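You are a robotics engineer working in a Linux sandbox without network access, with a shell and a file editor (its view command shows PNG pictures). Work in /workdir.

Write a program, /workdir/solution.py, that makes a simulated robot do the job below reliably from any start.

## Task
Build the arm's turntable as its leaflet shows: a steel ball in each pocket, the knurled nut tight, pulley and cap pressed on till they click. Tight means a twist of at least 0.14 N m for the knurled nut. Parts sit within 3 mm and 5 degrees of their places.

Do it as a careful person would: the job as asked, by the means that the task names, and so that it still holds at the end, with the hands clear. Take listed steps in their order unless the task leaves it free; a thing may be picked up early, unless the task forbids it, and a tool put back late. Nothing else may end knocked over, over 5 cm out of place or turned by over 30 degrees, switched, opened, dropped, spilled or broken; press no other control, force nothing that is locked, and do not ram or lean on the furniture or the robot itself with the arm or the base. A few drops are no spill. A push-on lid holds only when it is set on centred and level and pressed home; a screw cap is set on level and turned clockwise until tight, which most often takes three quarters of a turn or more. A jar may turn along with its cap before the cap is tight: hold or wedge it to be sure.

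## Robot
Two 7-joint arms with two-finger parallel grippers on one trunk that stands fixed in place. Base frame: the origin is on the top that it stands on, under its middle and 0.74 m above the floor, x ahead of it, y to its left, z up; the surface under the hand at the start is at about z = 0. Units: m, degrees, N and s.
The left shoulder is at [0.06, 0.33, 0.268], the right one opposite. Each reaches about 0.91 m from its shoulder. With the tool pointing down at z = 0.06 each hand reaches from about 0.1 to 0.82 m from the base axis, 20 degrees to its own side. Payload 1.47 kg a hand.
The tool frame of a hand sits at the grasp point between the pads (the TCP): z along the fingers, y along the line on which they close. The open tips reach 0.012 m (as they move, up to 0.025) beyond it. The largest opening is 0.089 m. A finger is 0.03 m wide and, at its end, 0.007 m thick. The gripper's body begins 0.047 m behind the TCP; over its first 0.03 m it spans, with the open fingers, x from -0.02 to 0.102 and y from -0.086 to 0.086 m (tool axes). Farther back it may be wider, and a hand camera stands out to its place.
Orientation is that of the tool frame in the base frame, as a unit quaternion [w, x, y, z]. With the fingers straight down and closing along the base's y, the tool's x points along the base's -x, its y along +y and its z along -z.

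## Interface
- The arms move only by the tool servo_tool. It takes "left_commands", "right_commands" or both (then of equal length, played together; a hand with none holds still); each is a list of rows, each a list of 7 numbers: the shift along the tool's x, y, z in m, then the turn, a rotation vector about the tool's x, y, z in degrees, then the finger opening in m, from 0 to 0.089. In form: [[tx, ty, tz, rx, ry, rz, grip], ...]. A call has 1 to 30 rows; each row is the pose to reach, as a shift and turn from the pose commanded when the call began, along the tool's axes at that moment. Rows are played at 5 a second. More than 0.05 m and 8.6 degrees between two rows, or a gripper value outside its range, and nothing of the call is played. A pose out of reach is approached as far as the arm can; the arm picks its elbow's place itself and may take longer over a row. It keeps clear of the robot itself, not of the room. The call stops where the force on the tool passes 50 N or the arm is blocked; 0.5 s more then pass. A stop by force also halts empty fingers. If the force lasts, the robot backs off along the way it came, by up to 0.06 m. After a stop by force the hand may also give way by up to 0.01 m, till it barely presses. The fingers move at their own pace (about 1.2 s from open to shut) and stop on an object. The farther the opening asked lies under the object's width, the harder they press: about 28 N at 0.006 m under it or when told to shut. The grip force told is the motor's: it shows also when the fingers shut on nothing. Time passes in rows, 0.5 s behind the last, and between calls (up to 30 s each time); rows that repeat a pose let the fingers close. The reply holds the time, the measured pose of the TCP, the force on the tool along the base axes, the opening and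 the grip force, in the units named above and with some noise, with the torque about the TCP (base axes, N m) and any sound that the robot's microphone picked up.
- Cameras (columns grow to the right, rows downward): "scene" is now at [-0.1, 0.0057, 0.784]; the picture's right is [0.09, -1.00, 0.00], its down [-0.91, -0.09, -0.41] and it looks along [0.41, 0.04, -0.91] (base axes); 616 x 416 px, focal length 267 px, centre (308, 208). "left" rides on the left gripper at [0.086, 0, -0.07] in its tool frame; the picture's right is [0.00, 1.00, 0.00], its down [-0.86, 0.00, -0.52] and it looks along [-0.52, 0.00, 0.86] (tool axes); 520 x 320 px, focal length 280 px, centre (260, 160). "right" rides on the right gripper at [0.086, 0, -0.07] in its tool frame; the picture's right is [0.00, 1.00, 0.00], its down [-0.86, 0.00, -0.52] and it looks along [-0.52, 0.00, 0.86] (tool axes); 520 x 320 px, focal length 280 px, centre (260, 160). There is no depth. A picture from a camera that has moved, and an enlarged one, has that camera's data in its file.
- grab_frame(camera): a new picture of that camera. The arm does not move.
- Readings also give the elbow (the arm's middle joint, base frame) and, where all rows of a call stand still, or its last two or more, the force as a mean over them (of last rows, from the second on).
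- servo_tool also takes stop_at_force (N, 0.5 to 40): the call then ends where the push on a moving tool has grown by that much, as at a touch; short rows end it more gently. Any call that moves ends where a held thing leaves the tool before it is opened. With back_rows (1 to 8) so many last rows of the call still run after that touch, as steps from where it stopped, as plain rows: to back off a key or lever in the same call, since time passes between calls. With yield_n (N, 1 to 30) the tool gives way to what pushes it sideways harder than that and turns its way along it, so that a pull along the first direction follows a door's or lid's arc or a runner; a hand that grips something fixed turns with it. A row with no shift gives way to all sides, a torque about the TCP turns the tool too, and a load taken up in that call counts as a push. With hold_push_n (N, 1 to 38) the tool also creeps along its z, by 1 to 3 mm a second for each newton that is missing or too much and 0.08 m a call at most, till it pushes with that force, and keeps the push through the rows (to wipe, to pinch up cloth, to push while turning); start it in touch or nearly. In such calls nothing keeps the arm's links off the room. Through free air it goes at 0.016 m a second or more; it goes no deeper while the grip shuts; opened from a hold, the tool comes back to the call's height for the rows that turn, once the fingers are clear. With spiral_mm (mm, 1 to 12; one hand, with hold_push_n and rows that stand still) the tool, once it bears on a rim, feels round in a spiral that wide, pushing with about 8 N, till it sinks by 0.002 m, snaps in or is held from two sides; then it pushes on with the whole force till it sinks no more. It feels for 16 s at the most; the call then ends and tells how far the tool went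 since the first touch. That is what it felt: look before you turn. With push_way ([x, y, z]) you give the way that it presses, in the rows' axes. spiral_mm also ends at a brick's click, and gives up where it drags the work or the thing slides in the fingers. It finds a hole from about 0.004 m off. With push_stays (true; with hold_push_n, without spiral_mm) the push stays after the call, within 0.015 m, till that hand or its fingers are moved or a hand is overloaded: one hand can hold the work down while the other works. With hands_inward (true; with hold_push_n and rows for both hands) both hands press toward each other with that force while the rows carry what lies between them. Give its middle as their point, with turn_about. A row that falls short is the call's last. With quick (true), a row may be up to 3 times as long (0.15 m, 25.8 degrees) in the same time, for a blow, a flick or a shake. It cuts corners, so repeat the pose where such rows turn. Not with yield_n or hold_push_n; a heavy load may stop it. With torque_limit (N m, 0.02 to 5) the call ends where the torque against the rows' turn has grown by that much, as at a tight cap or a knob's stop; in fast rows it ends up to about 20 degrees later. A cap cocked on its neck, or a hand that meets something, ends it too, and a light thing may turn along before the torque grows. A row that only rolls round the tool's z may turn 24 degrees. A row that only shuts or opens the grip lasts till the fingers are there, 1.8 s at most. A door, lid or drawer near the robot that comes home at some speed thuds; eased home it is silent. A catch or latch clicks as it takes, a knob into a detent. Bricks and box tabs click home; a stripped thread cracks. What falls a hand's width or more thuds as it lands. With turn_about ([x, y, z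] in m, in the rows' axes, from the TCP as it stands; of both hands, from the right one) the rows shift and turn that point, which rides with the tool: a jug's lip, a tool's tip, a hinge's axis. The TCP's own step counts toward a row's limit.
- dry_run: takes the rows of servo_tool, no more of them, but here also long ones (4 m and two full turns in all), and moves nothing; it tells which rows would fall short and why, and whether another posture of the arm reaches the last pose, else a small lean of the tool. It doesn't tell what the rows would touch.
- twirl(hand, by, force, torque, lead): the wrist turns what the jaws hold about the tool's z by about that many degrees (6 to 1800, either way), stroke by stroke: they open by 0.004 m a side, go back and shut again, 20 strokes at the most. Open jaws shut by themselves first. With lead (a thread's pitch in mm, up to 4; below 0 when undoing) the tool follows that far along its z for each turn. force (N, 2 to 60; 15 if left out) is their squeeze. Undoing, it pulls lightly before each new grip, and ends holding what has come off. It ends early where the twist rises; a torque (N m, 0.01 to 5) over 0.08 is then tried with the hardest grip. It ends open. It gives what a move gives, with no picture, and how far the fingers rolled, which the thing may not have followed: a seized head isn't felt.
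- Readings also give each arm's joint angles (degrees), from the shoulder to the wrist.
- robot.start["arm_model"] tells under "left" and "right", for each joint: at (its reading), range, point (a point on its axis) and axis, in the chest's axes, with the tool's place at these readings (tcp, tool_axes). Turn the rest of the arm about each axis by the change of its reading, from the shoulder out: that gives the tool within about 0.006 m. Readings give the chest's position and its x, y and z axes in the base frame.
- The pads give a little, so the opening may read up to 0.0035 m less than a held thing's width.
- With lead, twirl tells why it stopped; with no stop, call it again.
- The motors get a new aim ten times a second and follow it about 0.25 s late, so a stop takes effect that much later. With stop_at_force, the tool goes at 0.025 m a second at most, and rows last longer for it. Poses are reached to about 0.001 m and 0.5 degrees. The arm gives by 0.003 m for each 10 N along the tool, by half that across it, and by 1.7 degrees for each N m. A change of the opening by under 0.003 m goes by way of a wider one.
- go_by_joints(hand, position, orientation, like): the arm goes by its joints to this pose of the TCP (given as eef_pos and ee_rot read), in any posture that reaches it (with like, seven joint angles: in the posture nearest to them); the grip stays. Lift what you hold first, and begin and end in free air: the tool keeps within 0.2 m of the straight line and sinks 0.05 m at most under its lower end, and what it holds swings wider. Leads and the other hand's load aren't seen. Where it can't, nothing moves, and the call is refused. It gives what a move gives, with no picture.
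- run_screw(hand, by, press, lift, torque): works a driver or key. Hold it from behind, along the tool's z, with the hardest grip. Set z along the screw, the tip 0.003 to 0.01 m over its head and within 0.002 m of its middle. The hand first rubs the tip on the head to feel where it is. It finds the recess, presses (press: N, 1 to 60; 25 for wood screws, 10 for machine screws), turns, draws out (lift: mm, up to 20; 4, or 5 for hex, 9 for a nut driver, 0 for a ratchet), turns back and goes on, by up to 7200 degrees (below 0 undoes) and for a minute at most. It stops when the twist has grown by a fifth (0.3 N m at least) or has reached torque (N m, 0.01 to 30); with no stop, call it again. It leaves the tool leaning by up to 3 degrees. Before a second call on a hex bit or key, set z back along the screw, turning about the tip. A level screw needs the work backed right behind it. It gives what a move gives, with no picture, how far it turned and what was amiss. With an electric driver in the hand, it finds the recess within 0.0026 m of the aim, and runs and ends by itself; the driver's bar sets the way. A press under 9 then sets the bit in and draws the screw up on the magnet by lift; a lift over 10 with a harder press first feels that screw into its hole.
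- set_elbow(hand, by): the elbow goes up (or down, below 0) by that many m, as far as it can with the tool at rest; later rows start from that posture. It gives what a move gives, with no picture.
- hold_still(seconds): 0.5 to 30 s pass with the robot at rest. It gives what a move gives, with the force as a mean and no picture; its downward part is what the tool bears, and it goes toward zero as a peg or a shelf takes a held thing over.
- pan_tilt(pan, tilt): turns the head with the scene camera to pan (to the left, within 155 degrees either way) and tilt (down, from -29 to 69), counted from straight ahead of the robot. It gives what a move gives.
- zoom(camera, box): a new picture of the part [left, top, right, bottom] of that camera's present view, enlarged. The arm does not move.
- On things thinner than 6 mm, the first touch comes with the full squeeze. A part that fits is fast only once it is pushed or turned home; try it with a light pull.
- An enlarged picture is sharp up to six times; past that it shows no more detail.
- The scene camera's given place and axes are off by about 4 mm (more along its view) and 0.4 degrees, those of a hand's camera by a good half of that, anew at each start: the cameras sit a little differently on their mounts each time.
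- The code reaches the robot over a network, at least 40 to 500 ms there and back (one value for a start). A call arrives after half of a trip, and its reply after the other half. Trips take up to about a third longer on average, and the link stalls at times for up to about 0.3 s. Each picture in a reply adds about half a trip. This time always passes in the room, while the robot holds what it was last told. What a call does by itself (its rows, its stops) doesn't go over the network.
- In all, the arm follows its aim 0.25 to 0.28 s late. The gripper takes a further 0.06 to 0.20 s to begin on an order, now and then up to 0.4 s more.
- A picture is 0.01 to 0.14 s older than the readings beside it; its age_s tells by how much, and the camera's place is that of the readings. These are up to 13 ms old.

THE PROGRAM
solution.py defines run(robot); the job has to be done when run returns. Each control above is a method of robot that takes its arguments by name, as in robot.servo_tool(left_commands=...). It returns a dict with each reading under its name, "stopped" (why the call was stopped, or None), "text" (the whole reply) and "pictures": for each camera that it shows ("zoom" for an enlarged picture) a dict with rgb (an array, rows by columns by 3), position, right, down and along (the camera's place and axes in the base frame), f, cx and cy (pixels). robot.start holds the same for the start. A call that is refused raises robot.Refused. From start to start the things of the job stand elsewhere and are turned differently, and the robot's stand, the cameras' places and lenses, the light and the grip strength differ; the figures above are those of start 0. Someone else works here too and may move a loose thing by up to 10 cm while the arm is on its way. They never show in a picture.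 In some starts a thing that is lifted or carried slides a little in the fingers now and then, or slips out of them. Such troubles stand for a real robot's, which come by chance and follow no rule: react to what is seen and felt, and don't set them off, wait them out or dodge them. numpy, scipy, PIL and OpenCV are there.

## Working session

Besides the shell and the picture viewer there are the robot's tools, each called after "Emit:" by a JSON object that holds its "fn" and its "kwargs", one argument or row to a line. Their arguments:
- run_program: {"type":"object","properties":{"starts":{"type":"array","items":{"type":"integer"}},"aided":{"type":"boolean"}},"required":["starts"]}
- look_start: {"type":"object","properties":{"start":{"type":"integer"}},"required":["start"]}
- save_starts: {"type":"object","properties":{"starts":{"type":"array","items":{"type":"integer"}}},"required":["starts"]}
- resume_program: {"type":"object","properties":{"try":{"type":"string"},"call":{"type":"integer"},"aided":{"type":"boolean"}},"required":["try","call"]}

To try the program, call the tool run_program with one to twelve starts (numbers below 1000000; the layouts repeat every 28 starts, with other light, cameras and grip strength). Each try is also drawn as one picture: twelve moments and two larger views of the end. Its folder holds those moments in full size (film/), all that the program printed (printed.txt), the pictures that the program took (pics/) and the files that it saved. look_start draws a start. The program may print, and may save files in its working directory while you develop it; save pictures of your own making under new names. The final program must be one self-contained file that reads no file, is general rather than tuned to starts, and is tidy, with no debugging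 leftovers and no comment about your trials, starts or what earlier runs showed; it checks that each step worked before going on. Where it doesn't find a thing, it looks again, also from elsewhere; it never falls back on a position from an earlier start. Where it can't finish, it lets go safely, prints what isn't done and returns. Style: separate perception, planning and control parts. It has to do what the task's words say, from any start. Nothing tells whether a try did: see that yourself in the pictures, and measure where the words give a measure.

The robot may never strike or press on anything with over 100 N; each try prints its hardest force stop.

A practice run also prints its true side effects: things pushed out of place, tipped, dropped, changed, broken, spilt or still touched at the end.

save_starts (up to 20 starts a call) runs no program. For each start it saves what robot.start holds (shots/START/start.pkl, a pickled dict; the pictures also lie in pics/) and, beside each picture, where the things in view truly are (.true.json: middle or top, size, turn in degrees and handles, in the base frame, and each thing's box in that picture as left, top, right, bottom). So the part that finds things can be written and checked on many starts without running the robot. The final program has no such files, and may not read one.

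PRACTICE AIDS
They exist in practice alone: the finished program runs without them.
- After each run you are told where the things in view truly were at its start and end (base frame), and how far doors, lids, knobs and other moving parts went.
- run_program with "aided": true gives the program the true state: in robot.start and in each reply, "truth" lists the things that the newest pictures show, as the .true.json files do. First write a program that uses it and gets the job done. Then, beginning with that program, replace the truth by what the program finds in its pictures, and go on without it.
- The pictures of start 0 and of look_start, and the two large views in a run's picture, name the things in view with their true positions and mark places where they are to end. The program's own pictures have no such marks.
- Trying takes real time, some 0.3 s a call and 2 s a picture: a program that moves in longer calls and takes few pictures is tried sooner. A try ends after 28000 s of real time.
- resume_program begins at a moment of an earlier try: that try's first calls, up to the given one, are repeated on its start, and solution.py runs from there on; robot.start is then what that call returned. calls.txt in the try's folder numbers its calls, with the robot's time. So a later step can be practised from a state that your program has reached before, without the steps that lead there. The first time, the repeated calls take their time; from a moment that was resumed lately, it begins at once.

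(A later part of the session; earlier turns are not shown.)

```bash
cd /workdir; tail -c +29501 src/40_planning.py; cat src/50_control.py
```

```text
are = [spot for spot in self.cells(0.025) if cylinder_gap(spot, cylinders) > part.radius + 0.025
                and view.sees(spot + patch).all() and view.mean('wood', spot + patch) > 0.93]
        vacated = [thing.foot for thing in self.taken if thing.foot[2] == 0 and thing.part.radius >= part.radius
                   and cylinder_gap(thing.foot, cylinders) > part.radius]
        return sorted(bare, key=bother)[:45:3] + sorted(vacated, key=bother)


# ---------------------------------------------------------------- control

class Mishap(Exception):
    """A step did not come off, and may be tried again."""


class Refusal(Mishap):
    """The robot would not make a move."""


class Stuck(Exception):
    """The job cannot be finished."""


def zoom_box(camera, pose, target, radius):
    """The part of a camera's picture that shows a ball of that radius round a target."""
    size = np.array(camera['rgb'].shape[1::-1])
    local = pose.local(target)
    middle = np.array([camera['cx'], camera['cy']]) + camera['f'] * local[:2] / local[2]
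    half = size * np.clip(camera['f'] * radius / local[2] / size[1], 0.085, 0.5)
    middle = np.clip(middle, half, size - half)
    return [int(round(edge)) for edge in (*(middle - half), *(middle + half))]


class Arm:
    """One arm with its gripper and camera. Its poses are in the frame that its camera has measured."""

    def __init__(self, robot, side):
        self.robot, self.side, self.readings = robot, side, robot.start
        self.kinematics = Kinematics(robot.start['arm_model'][side], np.array(robot.start['chest position']))
        self.lens = robot.start['pictures'][side]
        self.wood = None
        self.camera_error, self.frame_error, self.reading_error = Pose(np.zeros(3)), np.zeros(3), np.zeros(3)
        self.aim, self.grip_order = self.read_pose(), WIDEST
        self.holding, self.parked, self.calibrated, self.sounds, self.knocks = None, False, False, '', 0

    def call(self, control, **arguments):
        try:
            self.readings = getattr(self.robot, control)(**arguments)
        except self.robot.Refused as refusal:
            raise Refusal(f'the {self.side} arm refused: {refusal}') from refusal
        self.sounds += str(self.readings.get('heard') or '')
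        self.parked = False

    def read(self, name):
        return np.array(self.readings[f'{self.side}_{name}'])

    def read_pose(self):
        w, x, y, z = self.read('ee_rot')
        return Pose(self.read('eef_pos'), Rotation.from_quat([x, y, z, w]).as_matrix())

    @property
    def pose(self):
        return self.read_pose().shifted(-self.reading_error)

    @property
    def joints(self):
        return np.radians(self.read('joint angles'))

    @property
    def opening(self):
        return float(self.read('opening'))

    def reluctance(self):
        """The cost of using this arm rather than the other."""
        return 0.7 * self.parked + 6 * (not self.calibrated)

    def points(self):
        return self.holding.points() if self.holding else hand_points(self.opening)

    def rows(self, poses, step):
        """The commanded pose of each row of a move through poses."""
        aims = [self.aim]
        for pose in poses:
            last, goal = aims[-1], pose.shifted(self.reading_error)
            count = int(max(norm(goal.position - last.position) / step, last.turn_to(goal) / 8.3)) + 1
            aims += [last.toward(goal, k / count) for k in range(1, count + 1)]
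        return aims[1:]

    def commands(self, aims):
        rows = [[*self.aim.local(aim.position), *np.degrees(to_rotvec(self.aim.axes.T @ aim.axes)), self.grip_order]
                for aim in aims]
        return {f'{self.side}_commands': np.array(rows).tolist()}

    def reaches(self, poses):
        aims = self.rows(poses, 0.06)
        return 'fall short' not in self.robot.dry_run(**self.commands(aims[::-len(aims) // 30][::-1]))['text']

    def play(self, aims, **options):
        """Play rows, and keep track of the commanded pose that the next rows count from; tells if all went well."""
        for first in range(0, len(aims), 30):
            batch = aims[first:first + 30]
            self.call('servo_tool', **self.commands(batch), **options)
            reached = self.read_pose()
            arrived = norm(reached.position - batch[-1].position) < 0.004 and reached.turn_to(batch[-1]) < 3
            if self.readings['stopped'] or not arrived or 'hold_push_n' in options:
                self.aim = reached
                return False
            self.aim = batch[-1].toward(reached, 0.25)
        return True

    def check_stop(self):
        """After a move through what should be free air: Mishap if it was stopped, Stuck if that keeps happening."""
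        if reason := self.readings['stopped']:
            self.knocks += 'left the tool' not in reason
            if self.knocks > 2:
                raise Stuck(f'the {self.side} arm keeps meeting something')
            raise Mishap(f'the {self.side} arm was {reason}')

    def move(self, *poses, step=0.035):
        """Move through free air."""
        for _ in range(2):
            aims = self.rows(poses, step)
            if self.play(aims + aims[-1:]):
                return
            self.check_stop()
            if norm(self.pose.position - poses[-1].position) > 0.02:
                break
            poses = poses[-1:]
        raise Mishap(f'the {self.side} hand did not get there')

    def feel_to(self, pose, force, step=0.002):
        """Move until a touch; tells whether there was one."""
        return not self.play(self.rows([pose], step), stop_at_force=force)

    def way_up(self, rise):
        """A pose so much higher: straight up, or back along the fingers where the arm would meet itself."""
        above = self.pose.raised(rise)
        return above if self.reaches([above]) else self.pose.backed(rise / -self.pose.axes[2, 2])

    def push_down(self, force, seconds=1.0, **options):
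        way = self.aim.axes.T @ -UP
        self.play([self.aim] * int(5 * seconds), hold_push_n=force, push_way=way.tolist(), **options)

    def set_fingers(self, opening):
        self.grip_order = float(np.clip(opening, 0, WIDEST))
        self.call('servo_tool', **self.commands([self.aim]))

    def has(self, grip):
        """Whether the fingers stand as they would with that grip."""
        return -0.0045 < self.opening - grip.width < 0.003

    def go_by_joints(self, goal, obstacles):
        for posture in joint_route(self.kinematics, self.joints, goal, self.points(), obstacles):
            pose = self.kinematics.forward(posture)
            x, y, z, w = Rotation.from_matrix(pose.axes).as_quat().tolist()
            self.call('go_by_joints', hand=self.side, position=pose.position.tolist(), orientation=[w, x, y, z],
                      like=np.degrees(posture).tolist())
            self.aim = self.read_pose() if self.readings['stopped'] else pose
            self.check_stop()

    def travel(self, posture, obstacles):
        """Go to a posture at a safe height: directly, or else by way of the open space before the shoulder."""
        if self.pose.position[2] < 0.125:
            self.move(self.way_up(0.135 - self.pose.position[2]))
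        try:
            self.go_by_joints(posture, obstacles)
        except Refusal:
            open_space = self.kinematics.shoulder * [1, 0.6, 1] + [0.32, 0, 0.05]
            self.go_by_joints(self.kinematics.resting(open_space, posture), obstacles)
            self.go_by_joints(posture, obstacles)

    def carry(self, goals, obstacles):
        """Carry the held part to the first of some poses that it can be got to, low and straight if possible."""
        goals = [goal for goal in goals if obstacles.crowding(goal, self.points()) < 0.8]
        for goal in goals:
            for route in carrying_routes(self.kinematics, self.pose, goal, self.points(), obstacles):
                if self.reaches(route):
                    self.move(*route, step=0.02)
                    return goal
        for goal in goals:
            posture, _ = self.kinematics.posture(goal.raised(0.07), self.joints)
            if posture is not None:
                self.travel(posture, obstacles)
                self.move(goal)
                return goal
        raise Mishap(f'the {self.side} hand cannot carry it there')

    def twirl(self, **options):
        self.call('twirl', hand=self.side, **options)
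        self.aim, self.grip_order = self.read_pose(), min(self.opening, WIDEST)
        return self.readings['text']

    def best(self, choices, obstacles, approached=False):
        return best_choice(self.kinematics, self.joints, choices, obstacles, approached)

    def look(self, target=None, radius=0.0):
        """A view from the hand, enlarged on a target if one is given, with the fingers masked out."""
        if target is None or self.wood is None:
            picture = self.robot.grab_frame(camera=self.side)['pictures'][self.side]
            self.wood = commonest_chroma(picture['rgb']) if self.wood is None else self.wood
        if target is not None:
            box = zoom_box(self.lens, self.pose @ CAMERA_MOUNT, target, radius)
            picture = self.robot.zoom(camera=self.side, box=box)['pictures']['zoom']
        view = View(picture, self.wood)
        view.pose = (view.told @ self.camera_error).shifted(-self.frame_error)
        hand = (view.told @ CAMERA_MOUNT.inverse()).shifted(-self.frame_error)
        self.reading_error = self.read('eef_pos') - hand.position
        fingers = [hand.place(list(product(*zip(low, high)))) for low, high, *_ in hand_boxes(self.opening)[:-2]]
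        return view.without(fingers)

    def held_solids(self):
        return part_solids(self.holding.part, self.holding.held(self.pose), 0.003) if self.holding else []

    def solids(self):
        """The corner points of the arm's links, its gripper and its load."""
        places = [at_height(self.kinematics.shoulder, 0), *self.kinematics.joints(self.joints), self.pose.position]
        cube = 0.055 * np.array(list(product((-1, 1), repeat=3)))
        return [np.vstack([a + cube, b + cube]) for a, b in zip(places, places[1:])] + self.held_solids()


class Head:
    """The scene camera, which starts out aimed at the work."""

    def __init__(self, robot, arms):
        self.robot, self.arms, self.lens = robot, arms, robot.start['pictures']['scene']
        rows, columns = self.lens['rgb'].shape[:2]
        self.wood = commonest_chroma(self.lens['rgb'][rows // 4:3 * rows // 4, columns // 4:3 * columns // 4])
        self.pose, self.frame_error = View(self.lens, self.wood).pose, np.zeros(3)

    def aim(self):
        return self.pose.position - self.pose.axes[:, 2] * self.pose.position[2] / self.pose.axes[2, 2]

    def look(self, target, radius):
        box = zoom_box(self.lens, self.pose, target, radius)
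        view = View(self.robot.zoom(camera='scene', box=box)['pictures']['zoom'], self.wood)
        view.pose = view.told.shifted(-self.frame_error)
        return view.without([solid for arm in self.arms for solid in arm.solids()])
```

```bash
cd /workdir; head -c 20000 src/60_job.py
```

```text
# ---------------------------------------------------------------- the job

PARKING = np.array([(0.30, 0.50, 0.35), (0.08, 0.70, 0.35)])   # for the left hand; mirrored for the right
CALIBRATION_VIEWS = ((60, 0, 0.21), (120, 15, 0.33), (180, -15, 0.22), (240, 0, 0.33), (300, 15, 0.21))
ALL_ROUND = ((60, 15), (120, 0), (180, 15), (240, 0), (300, 15))   # turn and pitch of each view
NEAR, WIDE = 0.04, 0.09   # how far round a place a fallen part is looked for
SQUEEZE = 0.007
BALL_RELEASE = 0.0085
NUT_TORQUE = 0.2
CLICKING = {PULLEY: 0.05, CAP: 0.0}   # with the opening at which the fingertips bear on their tops


class Scout:
    """Moves the cameras about to find the turntable and the parts."""

    def __init__(self, robot):
        self.arms = [Arm(robot, side) for side in ('left', 'right')]
        self.head = Head(robot, self.arms)
        self.bench = Bench(self.head.aim())

    def park(self, arm):
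        if arm.parked:
            return
        usual, further = PARKING * [1, np.sign(arm.kinematics.shoulder[1]), 1]
        place = usual if apart(usual, self.bench.turntable) > 0.33 else further
        arm.travel(arm.kinematics.resting(place, arm.joints), self.bench.obstacles())
        arm.parked = True

    def make_way_for(self, arm):
        for other in self.arms:
            if other is not arm:
                self.park(other)

    def view_from_above(self, target, distance, arms=None, **wishes):
        """Bring a hand's camera to face a target; tells which hand."""
        obstacles = self.bench.obstacles()
        offers = [(arm, arm.best(viewing_choices(target, distance, arm.points(), **wishes), obstacles))
                  for arm in arms or self.arms]
        offers = [(arm, choice) for arm, choice in offers if choice and choice.crowding < 0.7]
        if not offers:
            raise Mishap('no hand can look there')
        arm, choice = min(offers, key=lambda offer: offer[1].cost + offer[0].reluctance())
        self.make_way_for(arm)
        arm.travel(choice.posture, obstacles)
        return arm

    def get_bearings(self):
        """Find the base and the backdrop, true up the cameras on the base, and take stock of the parts."""
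        bench = self.bench
        self.make_way_for(None)
        bench.front = backdrop_front(self.head.look(bench.turntable, 0.6), BACKDROP_ROWS)
        seen = detect(self.head.look(bench.turntable, 0.28), bench.turntable, 0.3, [BASE])
        if seen:
            bench.turntable = seen[0].foot
        else:
            self.sweep_for_turntable()
        bench.mounted.append(BASE)
        for arm in sorted(self.arms, key=lambda arm: apart(arm.kinematics.shoulder, bench.turntable)):
            self.calibrate(arm)
        if seen and apart(seen[0].foot, bench.turntable) < 0.02:
            self.head.frame_error = seen[0].foot - bench.turntable
        self.survey()

    def sweep_for_turntable(self):
        bench, part = self.bench, self.bench.landmark()
        for place in sorted(bench.cells(0.18), key=lambda place: apart(place, bench.turntable)):
            with suppress(Mishap):
                arm = self.view_from_above(place, 0.4, [arm for arm in self.arms if arm.holding])
                seen = detect(arm.look().without(arm.held_solids()), place + part.seat * UP, 0.2, [part])
                if seen:
                    bench.turntable = at_height(seen[0].foot, 0)
                    return
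        raise Stuck('the turntable is nowhere to be seen')

    def sight_turntable(self, arm):
        """A view of the turntable and the foot that it shows; Mishap, with its new place noted, if it has moved."""
        bench, part = self.bench, self.bench.landmark()
        view, guess = arm.look(bench.seat(part), 0.08).without(arm.held_solids()), Pose(bench.seat(part))
        pose, support = fit(view, part, guess, 0.005) if arm.calibrated else fit_at_any_distance(view, part, guess)
        if support > part.crisp:
            return view, pose.position - part.seat * UP
        seen = detect(arm.look().without(arm.held_solids()), bench.seat(part), 0.14, [part])
        if seen:
            bench.turntable = at_height(seen[0].foot, 0)
        else:
            self.sweep_for_turntable()
        raise Mishap('the turntable was not where it had been')

    def calibrate(self, arm):
        """Measure how the camera sits on the hand, and the base's place, from views all round the base."""
        bench = self.bench
        for offset in (0, 20, -20):
            sightings = []
            for turn, pitch, distance in CALIBRATION_VIEWS:
                yaw = arm.kinematics.bearing(bench.turntable) + turn + offset
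                with suppress(Mishap):
                    self.view_from_above(bench.turntable, distance, [arm], wished_yaw=yaw, wished_pitch=pitch)
                    sightings.append(self.sight_turntable(arm))
            if len(sightings) < 4:
                continue
            error, foot, misfit = calibrate(*zip(*sightings))
            if misfit < 0.6:
                if not any(other.calibrated for other in self.arms) or apart(foot, bench.turntable) > 0.004:
                    bench.turntable = at_height(foot, 0)
                arm.camera_error, arm.frame_error, arm.calibrated = error, foot - bench.turntable, True
                return

    def survey(self):
        """Look over the work area with the scene camera, piece by piece."""
        self.make_way_for(None)
        for x, y in product((0.17, 0.47), (-0.3, 0.0, 0.3)):
            centre = np.array([x, self.bench.turntable[1] + y, 0.0])
            self.bench.note(self.head.look(centre, 0.19), centre, 0.16, close=False)

    def look_round(self, place, yaw=None):
        """Look at the table round a place with a hand's camera."""
        place = at_height(place, 0)
        try:
            arm = self.view_from_above(place, 0.33, wished_yaw=yaw, wished_pitch=-15)
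        except Mishap:
            self.bench.looks.append(2 * (apart(self.bench.cells(), place) < 0.1))
        else:
            self.bench.note(arm.look(place, 0.16), place, 0.15, close=True)

    def circle_round(self, place, sides):
        """Face a place from several sides with one hand's camera, pausing at each."""
        arm = min(self.arms, key=lambda arm: apart(arm.kinematics.shoulder, place) + 0.2 * arm.reluctance())
        for turn, pitch in sides:
            with suppress(Mishap):
                self.view_from_above(place, 0.24, [arm], wished_yaw=arm.kinematics.bearing(place) + turn, wished_pitch=pitch)
                yield arm

    def follow_turntable(self, arm):
        """Look at the turntable and take in how far it has crept."""
        view, foot = self.sight_turntable(arm)
        exact = self.bench.landmark() is BASE or apart(foot, self.bench.turntable) > 0.0012
        self.bench.turntable = at_height(foot if exact else (foot + self.bench.turntable) / 2, 0)
        return view

    def look_over(self, part, place, half=NEAR):
        """Look from all round for a part that may lie anyhow near a place; tells the thing, or None."""
        views = [arm.look(place, half + part.radius) for arm in self.circle_round(place, ALL_ROUND)]
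        found = self.bench.recognise(views, part, place, half) if len(views) > 2 else None
        if found and half > NEAR and 0.5 < found.score and apart(found.foot, self.bench.turntable) > 0:
            return self.look_over(part, found.middle)
        return self.bench.adopt(found) if found and found.score > 0.68 else None

    def look_for_stray(self, part, place):
        """Look for a part that may have fallen on to the turntable or on to other things; tells whether it is there."""
        bench, middle, views = self.bench, at_height(place, 0.03), []
        if part is not BALL:
            return bool(self.look_over(part, middle, WIDE))
        tried = [yaw for thing in bench.things if thing.stray for yaw in thing.tried_yaws]
        bench.things = [thing for thing in bench.things if not thing.stray]
        for arm in self.circle_round(middle, product((180, 60, 300), [0])):
            if apart(place, bench.turntable) < 0.01:
                self.count_balls(self.follow_turntable(arm))
            views.append(arm.look(middle, WIDE + 2 * part.radius))
        found = list(filter(bench.may_be_stray_ball, detect_at_any_height(views, middle, part))) if len(views) > 1 else []
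        bench.things += [replace(bench.settle(thing), score=1.0, tried_yaws=tried) for thing in found[:1]]
        return bool(found)

    def count_balls(self, view):
        """Take in which pockets hold a ball; tells which ones the view shows."""
        bench = self.bench
        bench.pockets = pocket_angles(view, bench.turntable, bench.pockets)
        verdicts = [holds_ball(view, bench.pocket(index)) for index in range(POCKETS)]
        shown = np.array([verdict is not None for verdict in verdicts])
        bench.filled = np.where(shown, np.array(verdicts, bool), bench.filled)
        return shown

    def likeliest(self, part, least, known=()):
        """The best candidate for a part other than known ones, or None; it is looked over if it may have tumbled."""
        bench = self.bench
        upset = part in bench.upset and part is not BALL
        for thing in bench.candidates(part, least - 0.15 * upset):
            if thing in known:
                continue
            if upset and not thing.examined:
                if found := self.look_over(part, thing.middle):
                    return found
                if thing.stray:
                    bench.things.remove(thing)
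                    bench.lost.append(thing)
                if thing.stray or thing.belief < 0.9:
                    thing.doubts += 2
                    continue
            return thing
        return None

    def track_down(self, fallen):
        """Look for a part where it fell: on the table, on the turntable, on other things."""
        bench, part, before = self.bench, fallen.part, list(self.bench.things)
        self.look_round(fallen.foot)
        found, distance = self.likeliest(part, 0.9, before), apart(fallen.foot, bench.turntable)
        if distance < 0.11 + part.radius and (part is BALL or not found):
            found = self.look_for_stray(part, bench.turntable) or found
        if distance > 0.08 and not found:
            self.look_for_stray(part, fallen.foot)

    def search(self, part):
        """Look ever wider for a part, pausing between looks: where it was lost, from the head, then all over."""
        bench = self.bench
        while fallen := bench.next_lead(part, only_strays=True):
            self.track_down(fallen)
        yield
        for yaw in (None, 90, 270):
            while lead := bench.next_lead(part):
                yield self.track_down(lead) if lead.stray else self.look_round(lead.foot, yaw)
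            yield self.survey()
            for doubtful in bench.candidates(part, 0.0)[:3]:
                yield self.look_round(doubtful.foot, yaw)
            for _ in range(8):
                yield self.look_round(bench.least_seen(), yaw)
            if part in bench.upset:
                yield self.look_for_stray(part, bench.turntable)
            bench.upset.add(part)

    def find(self, part):
        """A thing of that kind, with more doubt allowed the longer the search goes on; None if no more is needed."""
        for looks, _ in enumerate(self.search(part)):
            if part is BALL and self.bench.filled.all():
                return None
            if thing := self.likeliest(part, 0.9 - 0.01 * looks):
                return thing
        raise Stuck(f'no {part.name} is to be seen')


class Builder(Scout):
    """Fetches the parts and fits them."""

    def plan_grasp(self, arm, thing):
        return arm.best(grasp_choices(thing), self.bench.obstacles(but=thing), approached=True)

    def plan_placing(self, arm, grip, foot):
        return arm.best(placing_choices(grip, foot), self.bench.obstacles(turntable=apart(foot, self.bench.turntable) > 0))

    def best_arm(self, thing):
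        """The arm that can best take a thing, and if possible also fit it."""
        costs = {}
        for arm in self.arms:
            if grasp := self.plan_grasp(arm, thing):
                placing = self.plan_placing(arm, grasp.grip, thing.foot if thing.stray else self.bench.turntable + 0.1 * UP)
                costs[arm] = grasp.cost + (placing.cost if placing else 8) + arm.reluctance() + 2 * thing.tried_arms.count(arm)
        if not costs:
            self.bench.doubt(thing)
            raise Mishap('it lies out of reach')
        return min(costs, key=costs.get)

    def stand_off(self, arm, thing):
        """Bring the open fingers close over a thing, if they have room round it; tells the grasp."""
        choice = self.plan_grasp(arm, thing)
        if choice is None or choice.crowding > min(1.1 + 0.2 * len(thing.tried_arms), 1.9):
            raise Mishap('the fingers have no room round it')
        if arm.pose.turn_to(choice.pose) > 3:
            arm.travel(choice.posture, self.bench.obstacles())
        arm.move(choice.pose.backed(STANDOFF))
        return choice

    def approach(self, arm, thing):
        """Bring the open fingers close over a thing, looking twice on the way; tells the grasp."""
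        bench, part, expected = self.bench, thing.part, min(thing.score, 0.85) - 0.05
        choice = self.plan_grasp(arm, thing)
        try:
            arm.travel(choice.posture, bench.obstacles())
        except Mishap:
            thing.tried_yaws.append(choice.yaw)
            raise
        arm.set_fingers(approach_opening(choice.grip))
        if thing.stray:
            return self.stand_off(arm, thing)
        view, known = arm.look(thing.foot, part.radius + 0.05), list(bench.things)
        bench.note(view, thing.foot, 0.065, close=True)
        tray = on_tray(view, thing)
        pose, support = fit(view, part, Pose(thing.foot), 0.006)
        if thing not in bench.things or thing.score < expected:
            if support < max(part.crisp, 0.5) or (part is BALL and tray):
                thing.tried_yaws.append(choice.yaw)
                bench.lost.append(thing)
                raise Mishap('it was not where it had been seen')
            bench.things, thing.score = known, expected + 0.05   # the outline shows, so it is glare that hides the colour
        thing.foot = pose.position if support > part.crisp else thing.foot
        sightings = [(view.pose.position, thing.foot)]
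        for _ in range(3):
            choice = self.stand_off(arm, thing)
            view, planned = arm.look(thing.foot, part.radius + 0.012), thing.foot
            pose, support = fit(view, part, Pose(planned), 0.007)
            if support < part.crisp:
                bench.doubt(thing)
                raise Mishap('its outline does not show where it should')
            thing.foot = pose.position
            sightings.append((view.pose.position, pose.position))
            height = height_on_tray(part, triangulate(part, sightings, planned)[2]) if tray else 0.0
            thing.foot = seen_higher(view.pose.position, thing, height)
            if norm(thing.foot - planned) < 0.0025:
                break
        return replace(choice, pose=choice.grip.hand(thing.foot, choice.yaw))

    def grasp(self, arm, thing):
        """Close the fingers on a thing; tells the yaw of the hand."""
        part = thing.part
        self.make_way_for(arm)
        thing.tried_arms.append(arm)
        choice = self.approach(arm, thing)
        thing.tried_yaws.append(choice.yaw)
        goal = choice.pose.raised(-0.0015 if part is WASHER else 0)
        if not arm.reaches([goal]):
            raise Mishap('the hand cannot come down on it that way')
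        self.bench.upset.add(part)
        thing.examined = False
        met = arm.feel_to(goal, 3) and norm(arm.pose.position - choice.pose.position) > (0.006 if thing.stray else 0.003)
        if not met:
            arm.set_fingers(choice.grip.width - SQUEEZE)
        if met or not arm.has(choice.grip):
            if thing.stray and part is BALL:
                self.bench.doubt(thing)
            raise Mishap('the fingers met something on the way down' if met else 'the fingers did not close on it')
        grip = choice.grip.seen_at(thing.foot, arm.pose)
        arm.holding = replace(grip, middle=grip.middle * [1, 0, 1])
        self.bench.things.remove(thing)
        self.bench.taken.append(thing)
        if part is not BALL and thing.axis[2] == 1:
            arm.holding = self.inspect_grip(arm) or arm.holding
        return choice.yaw

    def inspect_grip(self, arm):
        """The grip as the hand's camera shows it, or None if the part does not show as it should."""
        part, held = arm.holding.part, arm.holding.held(arm.pose)
        view = arm.look(held.place(part.height / 2 * UP), part.radius + 0.006)
        pose, support = fit(view, part, arm.holding.held(arm.pose), 0.005)
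        return arm.holding.seen_at(pose.position, arm.pose) if support > part.crisp else None

    def check_hold(self, arm):
        if not arm.has(arm.holding):
            raise Mishap('it slipped out of the fingers')

    def lift(self, arm):
        """Lift the held part clear of the other parts; tells whether it came freely."""
        part, held = arm.holding.part, arm.holding.held(arm.pose)
        lowest = arm.pose.place(arm.holding.middle)[2] - part.depth(held.axes[:, 2])
        near = apart(held.position, self.bench.turntable) < part.radius + BASE.radius and held.position[2] > 0.01
        rise = (self.bench.top() + 0.015 + 0.3 * part.radius if near else 0.035) - lowest
        return rise < 0.002 or not arm.feel_to(arm.way_up(rise), 12, step=0.004)

    def release(self, arm, rise):
        arm.set_fingers(arm.holding.width + 0.007)
        arm.holding = None
        arm.move(arm.pose.raised(rise), step=0.02)

    def plan_setting_down(self, arm):
        """A free spot for the held part, if possible one with room for an upright grip, and the pose for it."""
        part, offers = arm.holding.part, []
        for spot in self.bench.free_spots(self.head.look(self.bench.turntable, 0.4), part, arm.pose.position):
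            choice = self.plan_placing(arm, arm.holding, spot + 0.004 * UP)
            if choice and choice.crowding < 0.6:
                grasps = [self.plan_grasp(other, Thing(part, spot)) for other in self.arms]
                offers.append((min((grasp.cost for grasp in grasps if grasp), default=np.inf), spot, choice))
                if offers[-1][0] < 1.5:
                    break
        if not offers:
            raise Stuck(f'there is no room to set the {part.name} down')
        return min(offers, key=lambda offer: offer[0])[1:]

    def set_down(self, arm):
        """Put the held part on the table, to be gripped afresh."""
        part, leaning = arm.holding.part, arm.holding.lean[2] < 1
        spot, choice = self.plan_setting_down(arm)
        arm.carry([choice.pose.raised(0.026 + 0.4 * part.radius)], self.bench.obstacles())
        arm.feel_to(choice.pose.raised(-0.007), 3)
        self.check_hold(arm)
        self.bench.things.append(Thing(part, spot, stray=leaning, examined=not leaning))
        self.release(arm, 0.05)

    def plan_pocket(self, arm):
        """The empty pocket that the held ball is best put in, and the pose for that."""
        offers = [(index, self.plan_placing(arm, arm.holding, self.bench.pocket(index) + BALL_RELEASE * UP))
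                  for index in np.flatnonzero(~self.bench.filled)]
        offers = [(index, choice) for index, choice in offers if choice and choice.crowding < 1]
        if not offers:
            raise Mishap('the hand reaches no empty pocket')
        return min(offers, key=lambda offer: offer[1].cost)

    def fit_ball(self, arm):
        bench = self.bench
        for _ in range(3):
            index, choice = self.plan_pocket(arm)
            arm.carry([choice.pose.raised(0.05)], bench.obst
```

```bash
cd /workdir; tail -c +20001 src/60_job.py; ps aux | grep t_rec | head
```

```text
acles())
            self.check_hold(arm)
            self.count_balls(self.follow_turntable(arm))
            goal = choice.grip.hand(bench.pocket(index) + BALL_RELEASE * UP, choice.yaw)
            if not bench.filled[index] and norm(goal.position - choice.pose.position) < 0.008:
                break
        else:
            raise Mishap('no empty pocket was found')
        arm.move(goal.raised(0.02))
        if arm.feel_to(goal, 3) and norm(arm.pose.position - goal.position) > 0.003:
            raise Mishap('the hand met something over the pocket')
        self.check_hold(arm)
        self.release(arm, 0.085)
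        bench.filled[index] = True

    def check_balls(self):
        """Look until every pocket has been seen to hold a ball."""
        seen = np.zeros(POCKETS, bool)
        for arm in self.circle_round(self.bench.seat(CAGE), product((180, 60, 300), [-15])):
            seen |= self.count_balls(self.follow_turntable(arm))
            if seen.all():
                break
        if not self.bench.filled.all():
            raise Mishap('a pocket is still empty')
        self.bench.mounted.append(BALL)

    def bring_over_spindle(self, arm):
        """Hold the part just over the spindle; tells the yaw of the hand."""
        bench, part = self.bench, arm.holding.part
        choice = self.plan_placing(arm, arm.holding, bench.seat(part))
        if choice is None or choice.crowding > 1:
            raise Mishap('this hand cannot fit it')
        clear = (bench.top() + 0.014) * UP
        over = arm.holding.hand(bench.turntable + clear, choice.yaw)
        aside = 0.14 * over.axes[:, 1] * np.sign((arm.pose.position - over.position) @ over.axes[:, 1])
        lookouts = [over.shifted(shift) for shift in (aside, -aside, aside + 0.08 * UP, -aside + 0.08 * UP)]
        arm.carry(lookouts if part in (CAGE, PLATTER) else [over], bench.obstacles())
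        self.check_hold(arm)
        self.follow_turntable(arm)
        arm.move(arm.holding.hand(bench.turntable + clear, choice.yaw), step=0.02)
        grip = self.inspect_grip(arm)
        if grip is None or norm(grip.middle - arm.holding.middle) > 0.0012:
            raise Mishap('it slid in the fingers')
        return choice.yaw

    def clicked(self):
        return any('snap' in arm.sounds for arm in self.arms)

    def lower(self, arm, yaw, height):
        """Lower the held part on the spindle towards a height, feeling for the way in if it catches."""
        part = arm.holding.part
        for catches in range(4):
            if catches:
                arm.push_down(8, spiral_mm=2)
            hand = arm.holding.hand(self.bench.turntable + (height - 0.002) * UP, yaw)
            if arm.pose.position[2] - hand.position[2] > 0.001 and not self.clicked():
                arm.feel_to(hand, 6 if part in CLICKING else 4)
            self.check_hold(arm)
            if arm.holding.held(arm.pose).position[2] < height + part.slack or self.clicked():
                return
        raise Mishap('it does not go down on the spindle')

    def press_home(self, arm, part, yaw):
        """Press on a part's top with the fingertips till it clicks."""
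        opening = CLICKING[part]
        touching = Pose(self.bench.seat(part) + (part.height + fingertip(opening)) * UP, hand_axes(yaw))
        arm.set_fingers(opening)
        arm.move(touching.raised(0.04), touching.raised(0.012), step=0.02)
        for force in (15, 25, 35):
            if not self.clicked():
                arm.feel_to(touching.raised(-0.015), force)
        arm.move(touching.raised(0.05), step=0.02)

    def screw_on(self, arm):
        """Turn the nut down the thread until the twist says that it is tight."""
        for _ in range(6):
            report = arm.twirl(by=720, lead=THREAD_PITCH_MM, torque=NUT_TORQUE)
            if 'nothing' in report:
                raise Mishap('the fingers lost it while turning')
            if 'twist' in report and arm.holding.held(arm.pose).position[2] < NUT.seat + NUT.slack:
                return
        raise Mishap('it does not get tight')

    def sits_in_place(self, view, part):
        pose, support = fit(view, part, Pose(self.bench.seat(part)), 0.004)
        return support > part.crisp and apart(pose.position, self.bench.turntable) < 0.0025

    def seat_part(self, arm, yaw):
        """Bring the held part home on the spindle, let go, and see that it sits in its place."""
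        bench, part = self.bench, arm.holding.part
        look = partial(arm.look, bench.seat(part) + part.height / 2 * UP, part.radius + 0.012)
        self.lower(arm, yaw, BASE.height - 0.002 if part is NUT else part.seat)
        if part is WASHER and not self.sits_in_place(look(), part):
            raise Mishap('it has tipped in the fingers')
        if part is NUT:
            self.screw_on(arm)
        self.release(arm, max(0.05, 0.125 - part.seat))
        bench.lost.append(Thing(part, bench.turntable, stray=True))
        if part in CLICKING and not self.clicked():
            self.press_home(arm, part, yaw)
            if not self.clicked():
                raise Mishap('it did not click')
        view = look()
        if not self.sits_in_place(view, part):
            raise Mishap('it does not sit in its place')
        bench.mounted.append(part)
        if part is CAGE:
            self.count_balls(view)

    def fetch_and_fit(self, part):
        thing = self.find(part)
        if thing is None:
            self.check_balls()
        elif thing.stray:
            self.put_right(thing)
        else:
            arm = self.best_arm(thing)
            self.grasp(arm, thing)
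            if not self.lift(arm):
                raise Mishap('it did not come up with the hand')
            if needs_fresh_grip(thing, arm.holding):
                self.set_down(arm)
            elif part is BALL:
                self.fit_ball(arm)
            else:
                self.seat_part(arm, self.bring_over_spindle(arm))

    def put_right(self, stray):
        """Deal with a part that has fallen: bring it home if it is on the spindle, else lay it on the table."""
        bench, part = self.bench, stray.part
        on_spindle = apart(stray.foot, bench.turntable) < 0.0005
        fast = part is not NUT and (part not in CLICKING or self.clicked())
        if on_spindle and fast and stray.foot[2] < part.seat + 0.001 and part is not CAGE:
            bench.things.remove(stray)
            bench.mounted.append(part)
            return
        arm = self.best_arm(stray)
        yaw = self.grasp(arm, stray)
        if on_spindle:
            self.seat_part(arm, yaw)
        elif self.lift(arm):
            self.set_down(arm)
        else:
            raise Mishap('it did not come up with the hand')

    def clear_hands(self):
        """After a mishap: hands empty and clear, and whatever they held accounted for."""
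        for arm in self.arms:
            if arm.parked:
                continue
            if arm.holding and arm.has(arm.holding) and not self.clicked() and self.lift(arm):
                self.set_down(arm)
                continue
            if arm.holding:
                self.bench.lost.append(Thing(arm.holding.part, arm.pose.position, stray=True))
                arm.holding = None
            arm.set_fingers(arm.opening + 0.007)
            if arm.pose.position[2] < 0.15:
                arm.move(arm.pose.backed(0.05))

    def mount(self, part):
        """Fit all there is of a part, trying again after mishaps."""
        for arm in self.arms:
            arm.sounds = ''
        in_trouble = False
        for _ in range(4 * POCKETS if part is BALL else 16):
            try:
                if in_trouble:
                    self.clear_hands()
                self.fetch_and_fit(part)
                in_trouble = False
            except Mishap as mishap:
                print(f'{part.name}: {mishap}')
                in_trouble = True
            if part in self.bench.mounted:
                return
        raise Stuck(f'the {part.name} could not be fitted')

    def withdraw(self):
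        """Let go safely and take the hands away, as far as that can be done."""
        for step in (self.clear_hands, self.clear_hands, partial(self.make_way_for, None)):
            with suppress(Mishap, Stuck):
                step()


def run(robot):
    builder = Builder(robot)
    try:
        builder.get_bearings()
        for part in ORDER:
            builder.mount(part)
    except (Stuck, Mishap, robot.Refused) as trouble:
        missing = ', '.join(part.name for part in ORDER if part not in builder.bench.mounted)
        print(f'Not done: {missing} ({trouble}).')
    else:
        print('The turntable is built.')
    builder.withdraw()
agent     7023  0.0  0.0   4320  2636 ?        S    03:09   0:00 grep t_rec
```

```bash
cd /workdir; wc -l /tmp/o.txt; head -20 /tmp/o.txt; tail -8 /tmp/o.txt; cat dev/t_rec.py dev/recs.py dev/ed.py dev/build.sh
```

```text
63 /tmp/o.txt
nut T 1.16 28/29 148 149 [ 0.1 -0.  -0.2]
nut T 1.13 28/35 89 90 [0.6 0.6 0. ]
nut T 1.12 28/41 89 90 [ 0.4  0.7 -0. ]
nut T 1.14 28/46 89 90 [ 0.6  0.3 -0.2]
nut T 1.11 28/51 89 90 [0.5 0.7 0.3]
nut F 0.42 28/62 91  
nut F 0.33 28/67 69  
nut F 0.45 28/75 62  
nut F 0.37 28/81 89  
nut F 0.78 28/87 122  
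nut F 0.41 28/93 76  
nut F 0.37 28/98 90  
nut F 0.18 28/103 71  
nut T 1.12 28/109 90 90 [0.5 0.6 0.2]
spacer F 0.77 29/29 85  
spacer F 0.68 29/34 71  
spacer T 1.01 29/39 87 90 [-1.3  0.8  0.6]
spacer T 1.00 29/44 90 90 [-0.7  0.5 -0.2]
spacer T 0.97 29/50 0 0 [-0.8  0.4 -0.5]
platter T 1.17 29/62 9 10 [0.3 0.7 0.8]
spacer T 0.91 41/41 0 180 [-0.9  0.2 -0.5]
cap ? 1.16 41/51 180  
cap ? 1.11 41/57 93  
cap ? 1.17 41/63 180  
cap ? 1.13 41/69 87  
cap ? 1.17 41/75 0  
platter T 1.16 41/84 0 3 [-0.5 -1.2  1. ]
washer T 1.14 41/97 0 4 [-0.1 -0.6 -5. ]
from recs import *
for L,idx,P,R,B,T in records(sys.argv[1] if len(sys.argv)>1 else '026_*',14):
    V=[L.view(i) for i in idx]; B.front[:]=0.56; t=B.recognise(V,P,R['place'],R['half'])
    old=R['found']; ref=np.array(T['centre']) if T else None
    ok='?' if T is None else 'T' if norm(t.middle-ref)<0.008 else 'F' if apart(ref,R['place'])>R['half'] else 'MISS'
    print(P.name.split()[-1],ok,f'{t.score:.2f}',f'{L.run[-2:]}/{idx[-1]}',round(tilt_of(t.axis)),T['tilt'] if ok=='T' else '',np.round((t.middle-ref)*1000,1) if ok=='T' else '',flush=True)
from t_loc import *
from log import _N
def records(pattern='026_*',limit=22):
    for r in sorted(glob.glob(f'/workdir/runs/{pattern}/log.pkl')):
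        L=Log(r.split('/')[-2]); n=0
        for i,p in enumerate(L.pics):
            if 'rec' in p:
                R=p['rec']; P=PARTS[R['part']]; idx=list(range(i-R['n']+1,i+1)); n+=1
                if n>limit: break
                B=Bench(R['turntable']); B.mounted=[PARTS[m] for m in R['mounted']]; B.pockets=round_angles(10)
                T=[t for k in idx for t in L.pics[k]['truth'] if t['name']==_N.get(P.name,P.name)]
                yield L,idx,P,R,B,(T[0] if T else None)
if __name__=='__main__':
    items=[]
    for L,idx,P,R,B,T in records():
        if not R['found']: continue
        f,a,s=R['found']; V=[L.view(i) for i in idx]; c=f+P.body[0,1]/2*a
        e=np.mean([Silhouette(v,P).evidence(c[None],a[None],0.0002)[...,0] for v in V],0)
        ok='?' if T is None else 'T' if norm(f+P.height/2*a-T['centre'])<0.008 else 'F'
        if P in (NUT,SPACER,CAP,PULLEY): print(L.run[-2:],idx[-1],P.name[-6:],ok,round(tilt_of(a)),round(s,2),e[:,0]/np.maximum(e[:,1],0.4),round(e[0,1],2))
        if (L.run[-2:],idx[-1]) in(('28',29),('28',35),('28',127),('29',34),('38',73),('31',57)): items+=[(f'{L.run[-2:]} {i}',overlay(v,P,c,a)) for i,v in zip(idx,V)]
    sheet(items,'m.png',cols=5,w=230)
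def sub(path,a,b,n=1):
    s=open(path).read(); assert s.count(a)>=1,(path,a); assert n!=1 or s.count(a)==1,(path,a,s.count(a)); open(path,'w').write(s.replace(a,b))
def between(path,a,b,new):
    s=open(path).read(); i=s.index(a); j=s.index(b,i) if b else len(s); open(path,'w').write(s[:i]+new+s[j:])
H,G,P,V,N,C,J=['/workdir/src/'+f for f in ('00_head.py','10_geometry.py','20_parts.py','30_perception.py','40_planning.py','50_control.py','60_job.py')]
#!/bin/sh
cd /workdir; cat src/*.py > solution.py
for f in "$@"; do cat dev/$f.py >> solution.py; done
python3 -m py_compile solution.py && wc -l solution.py
```

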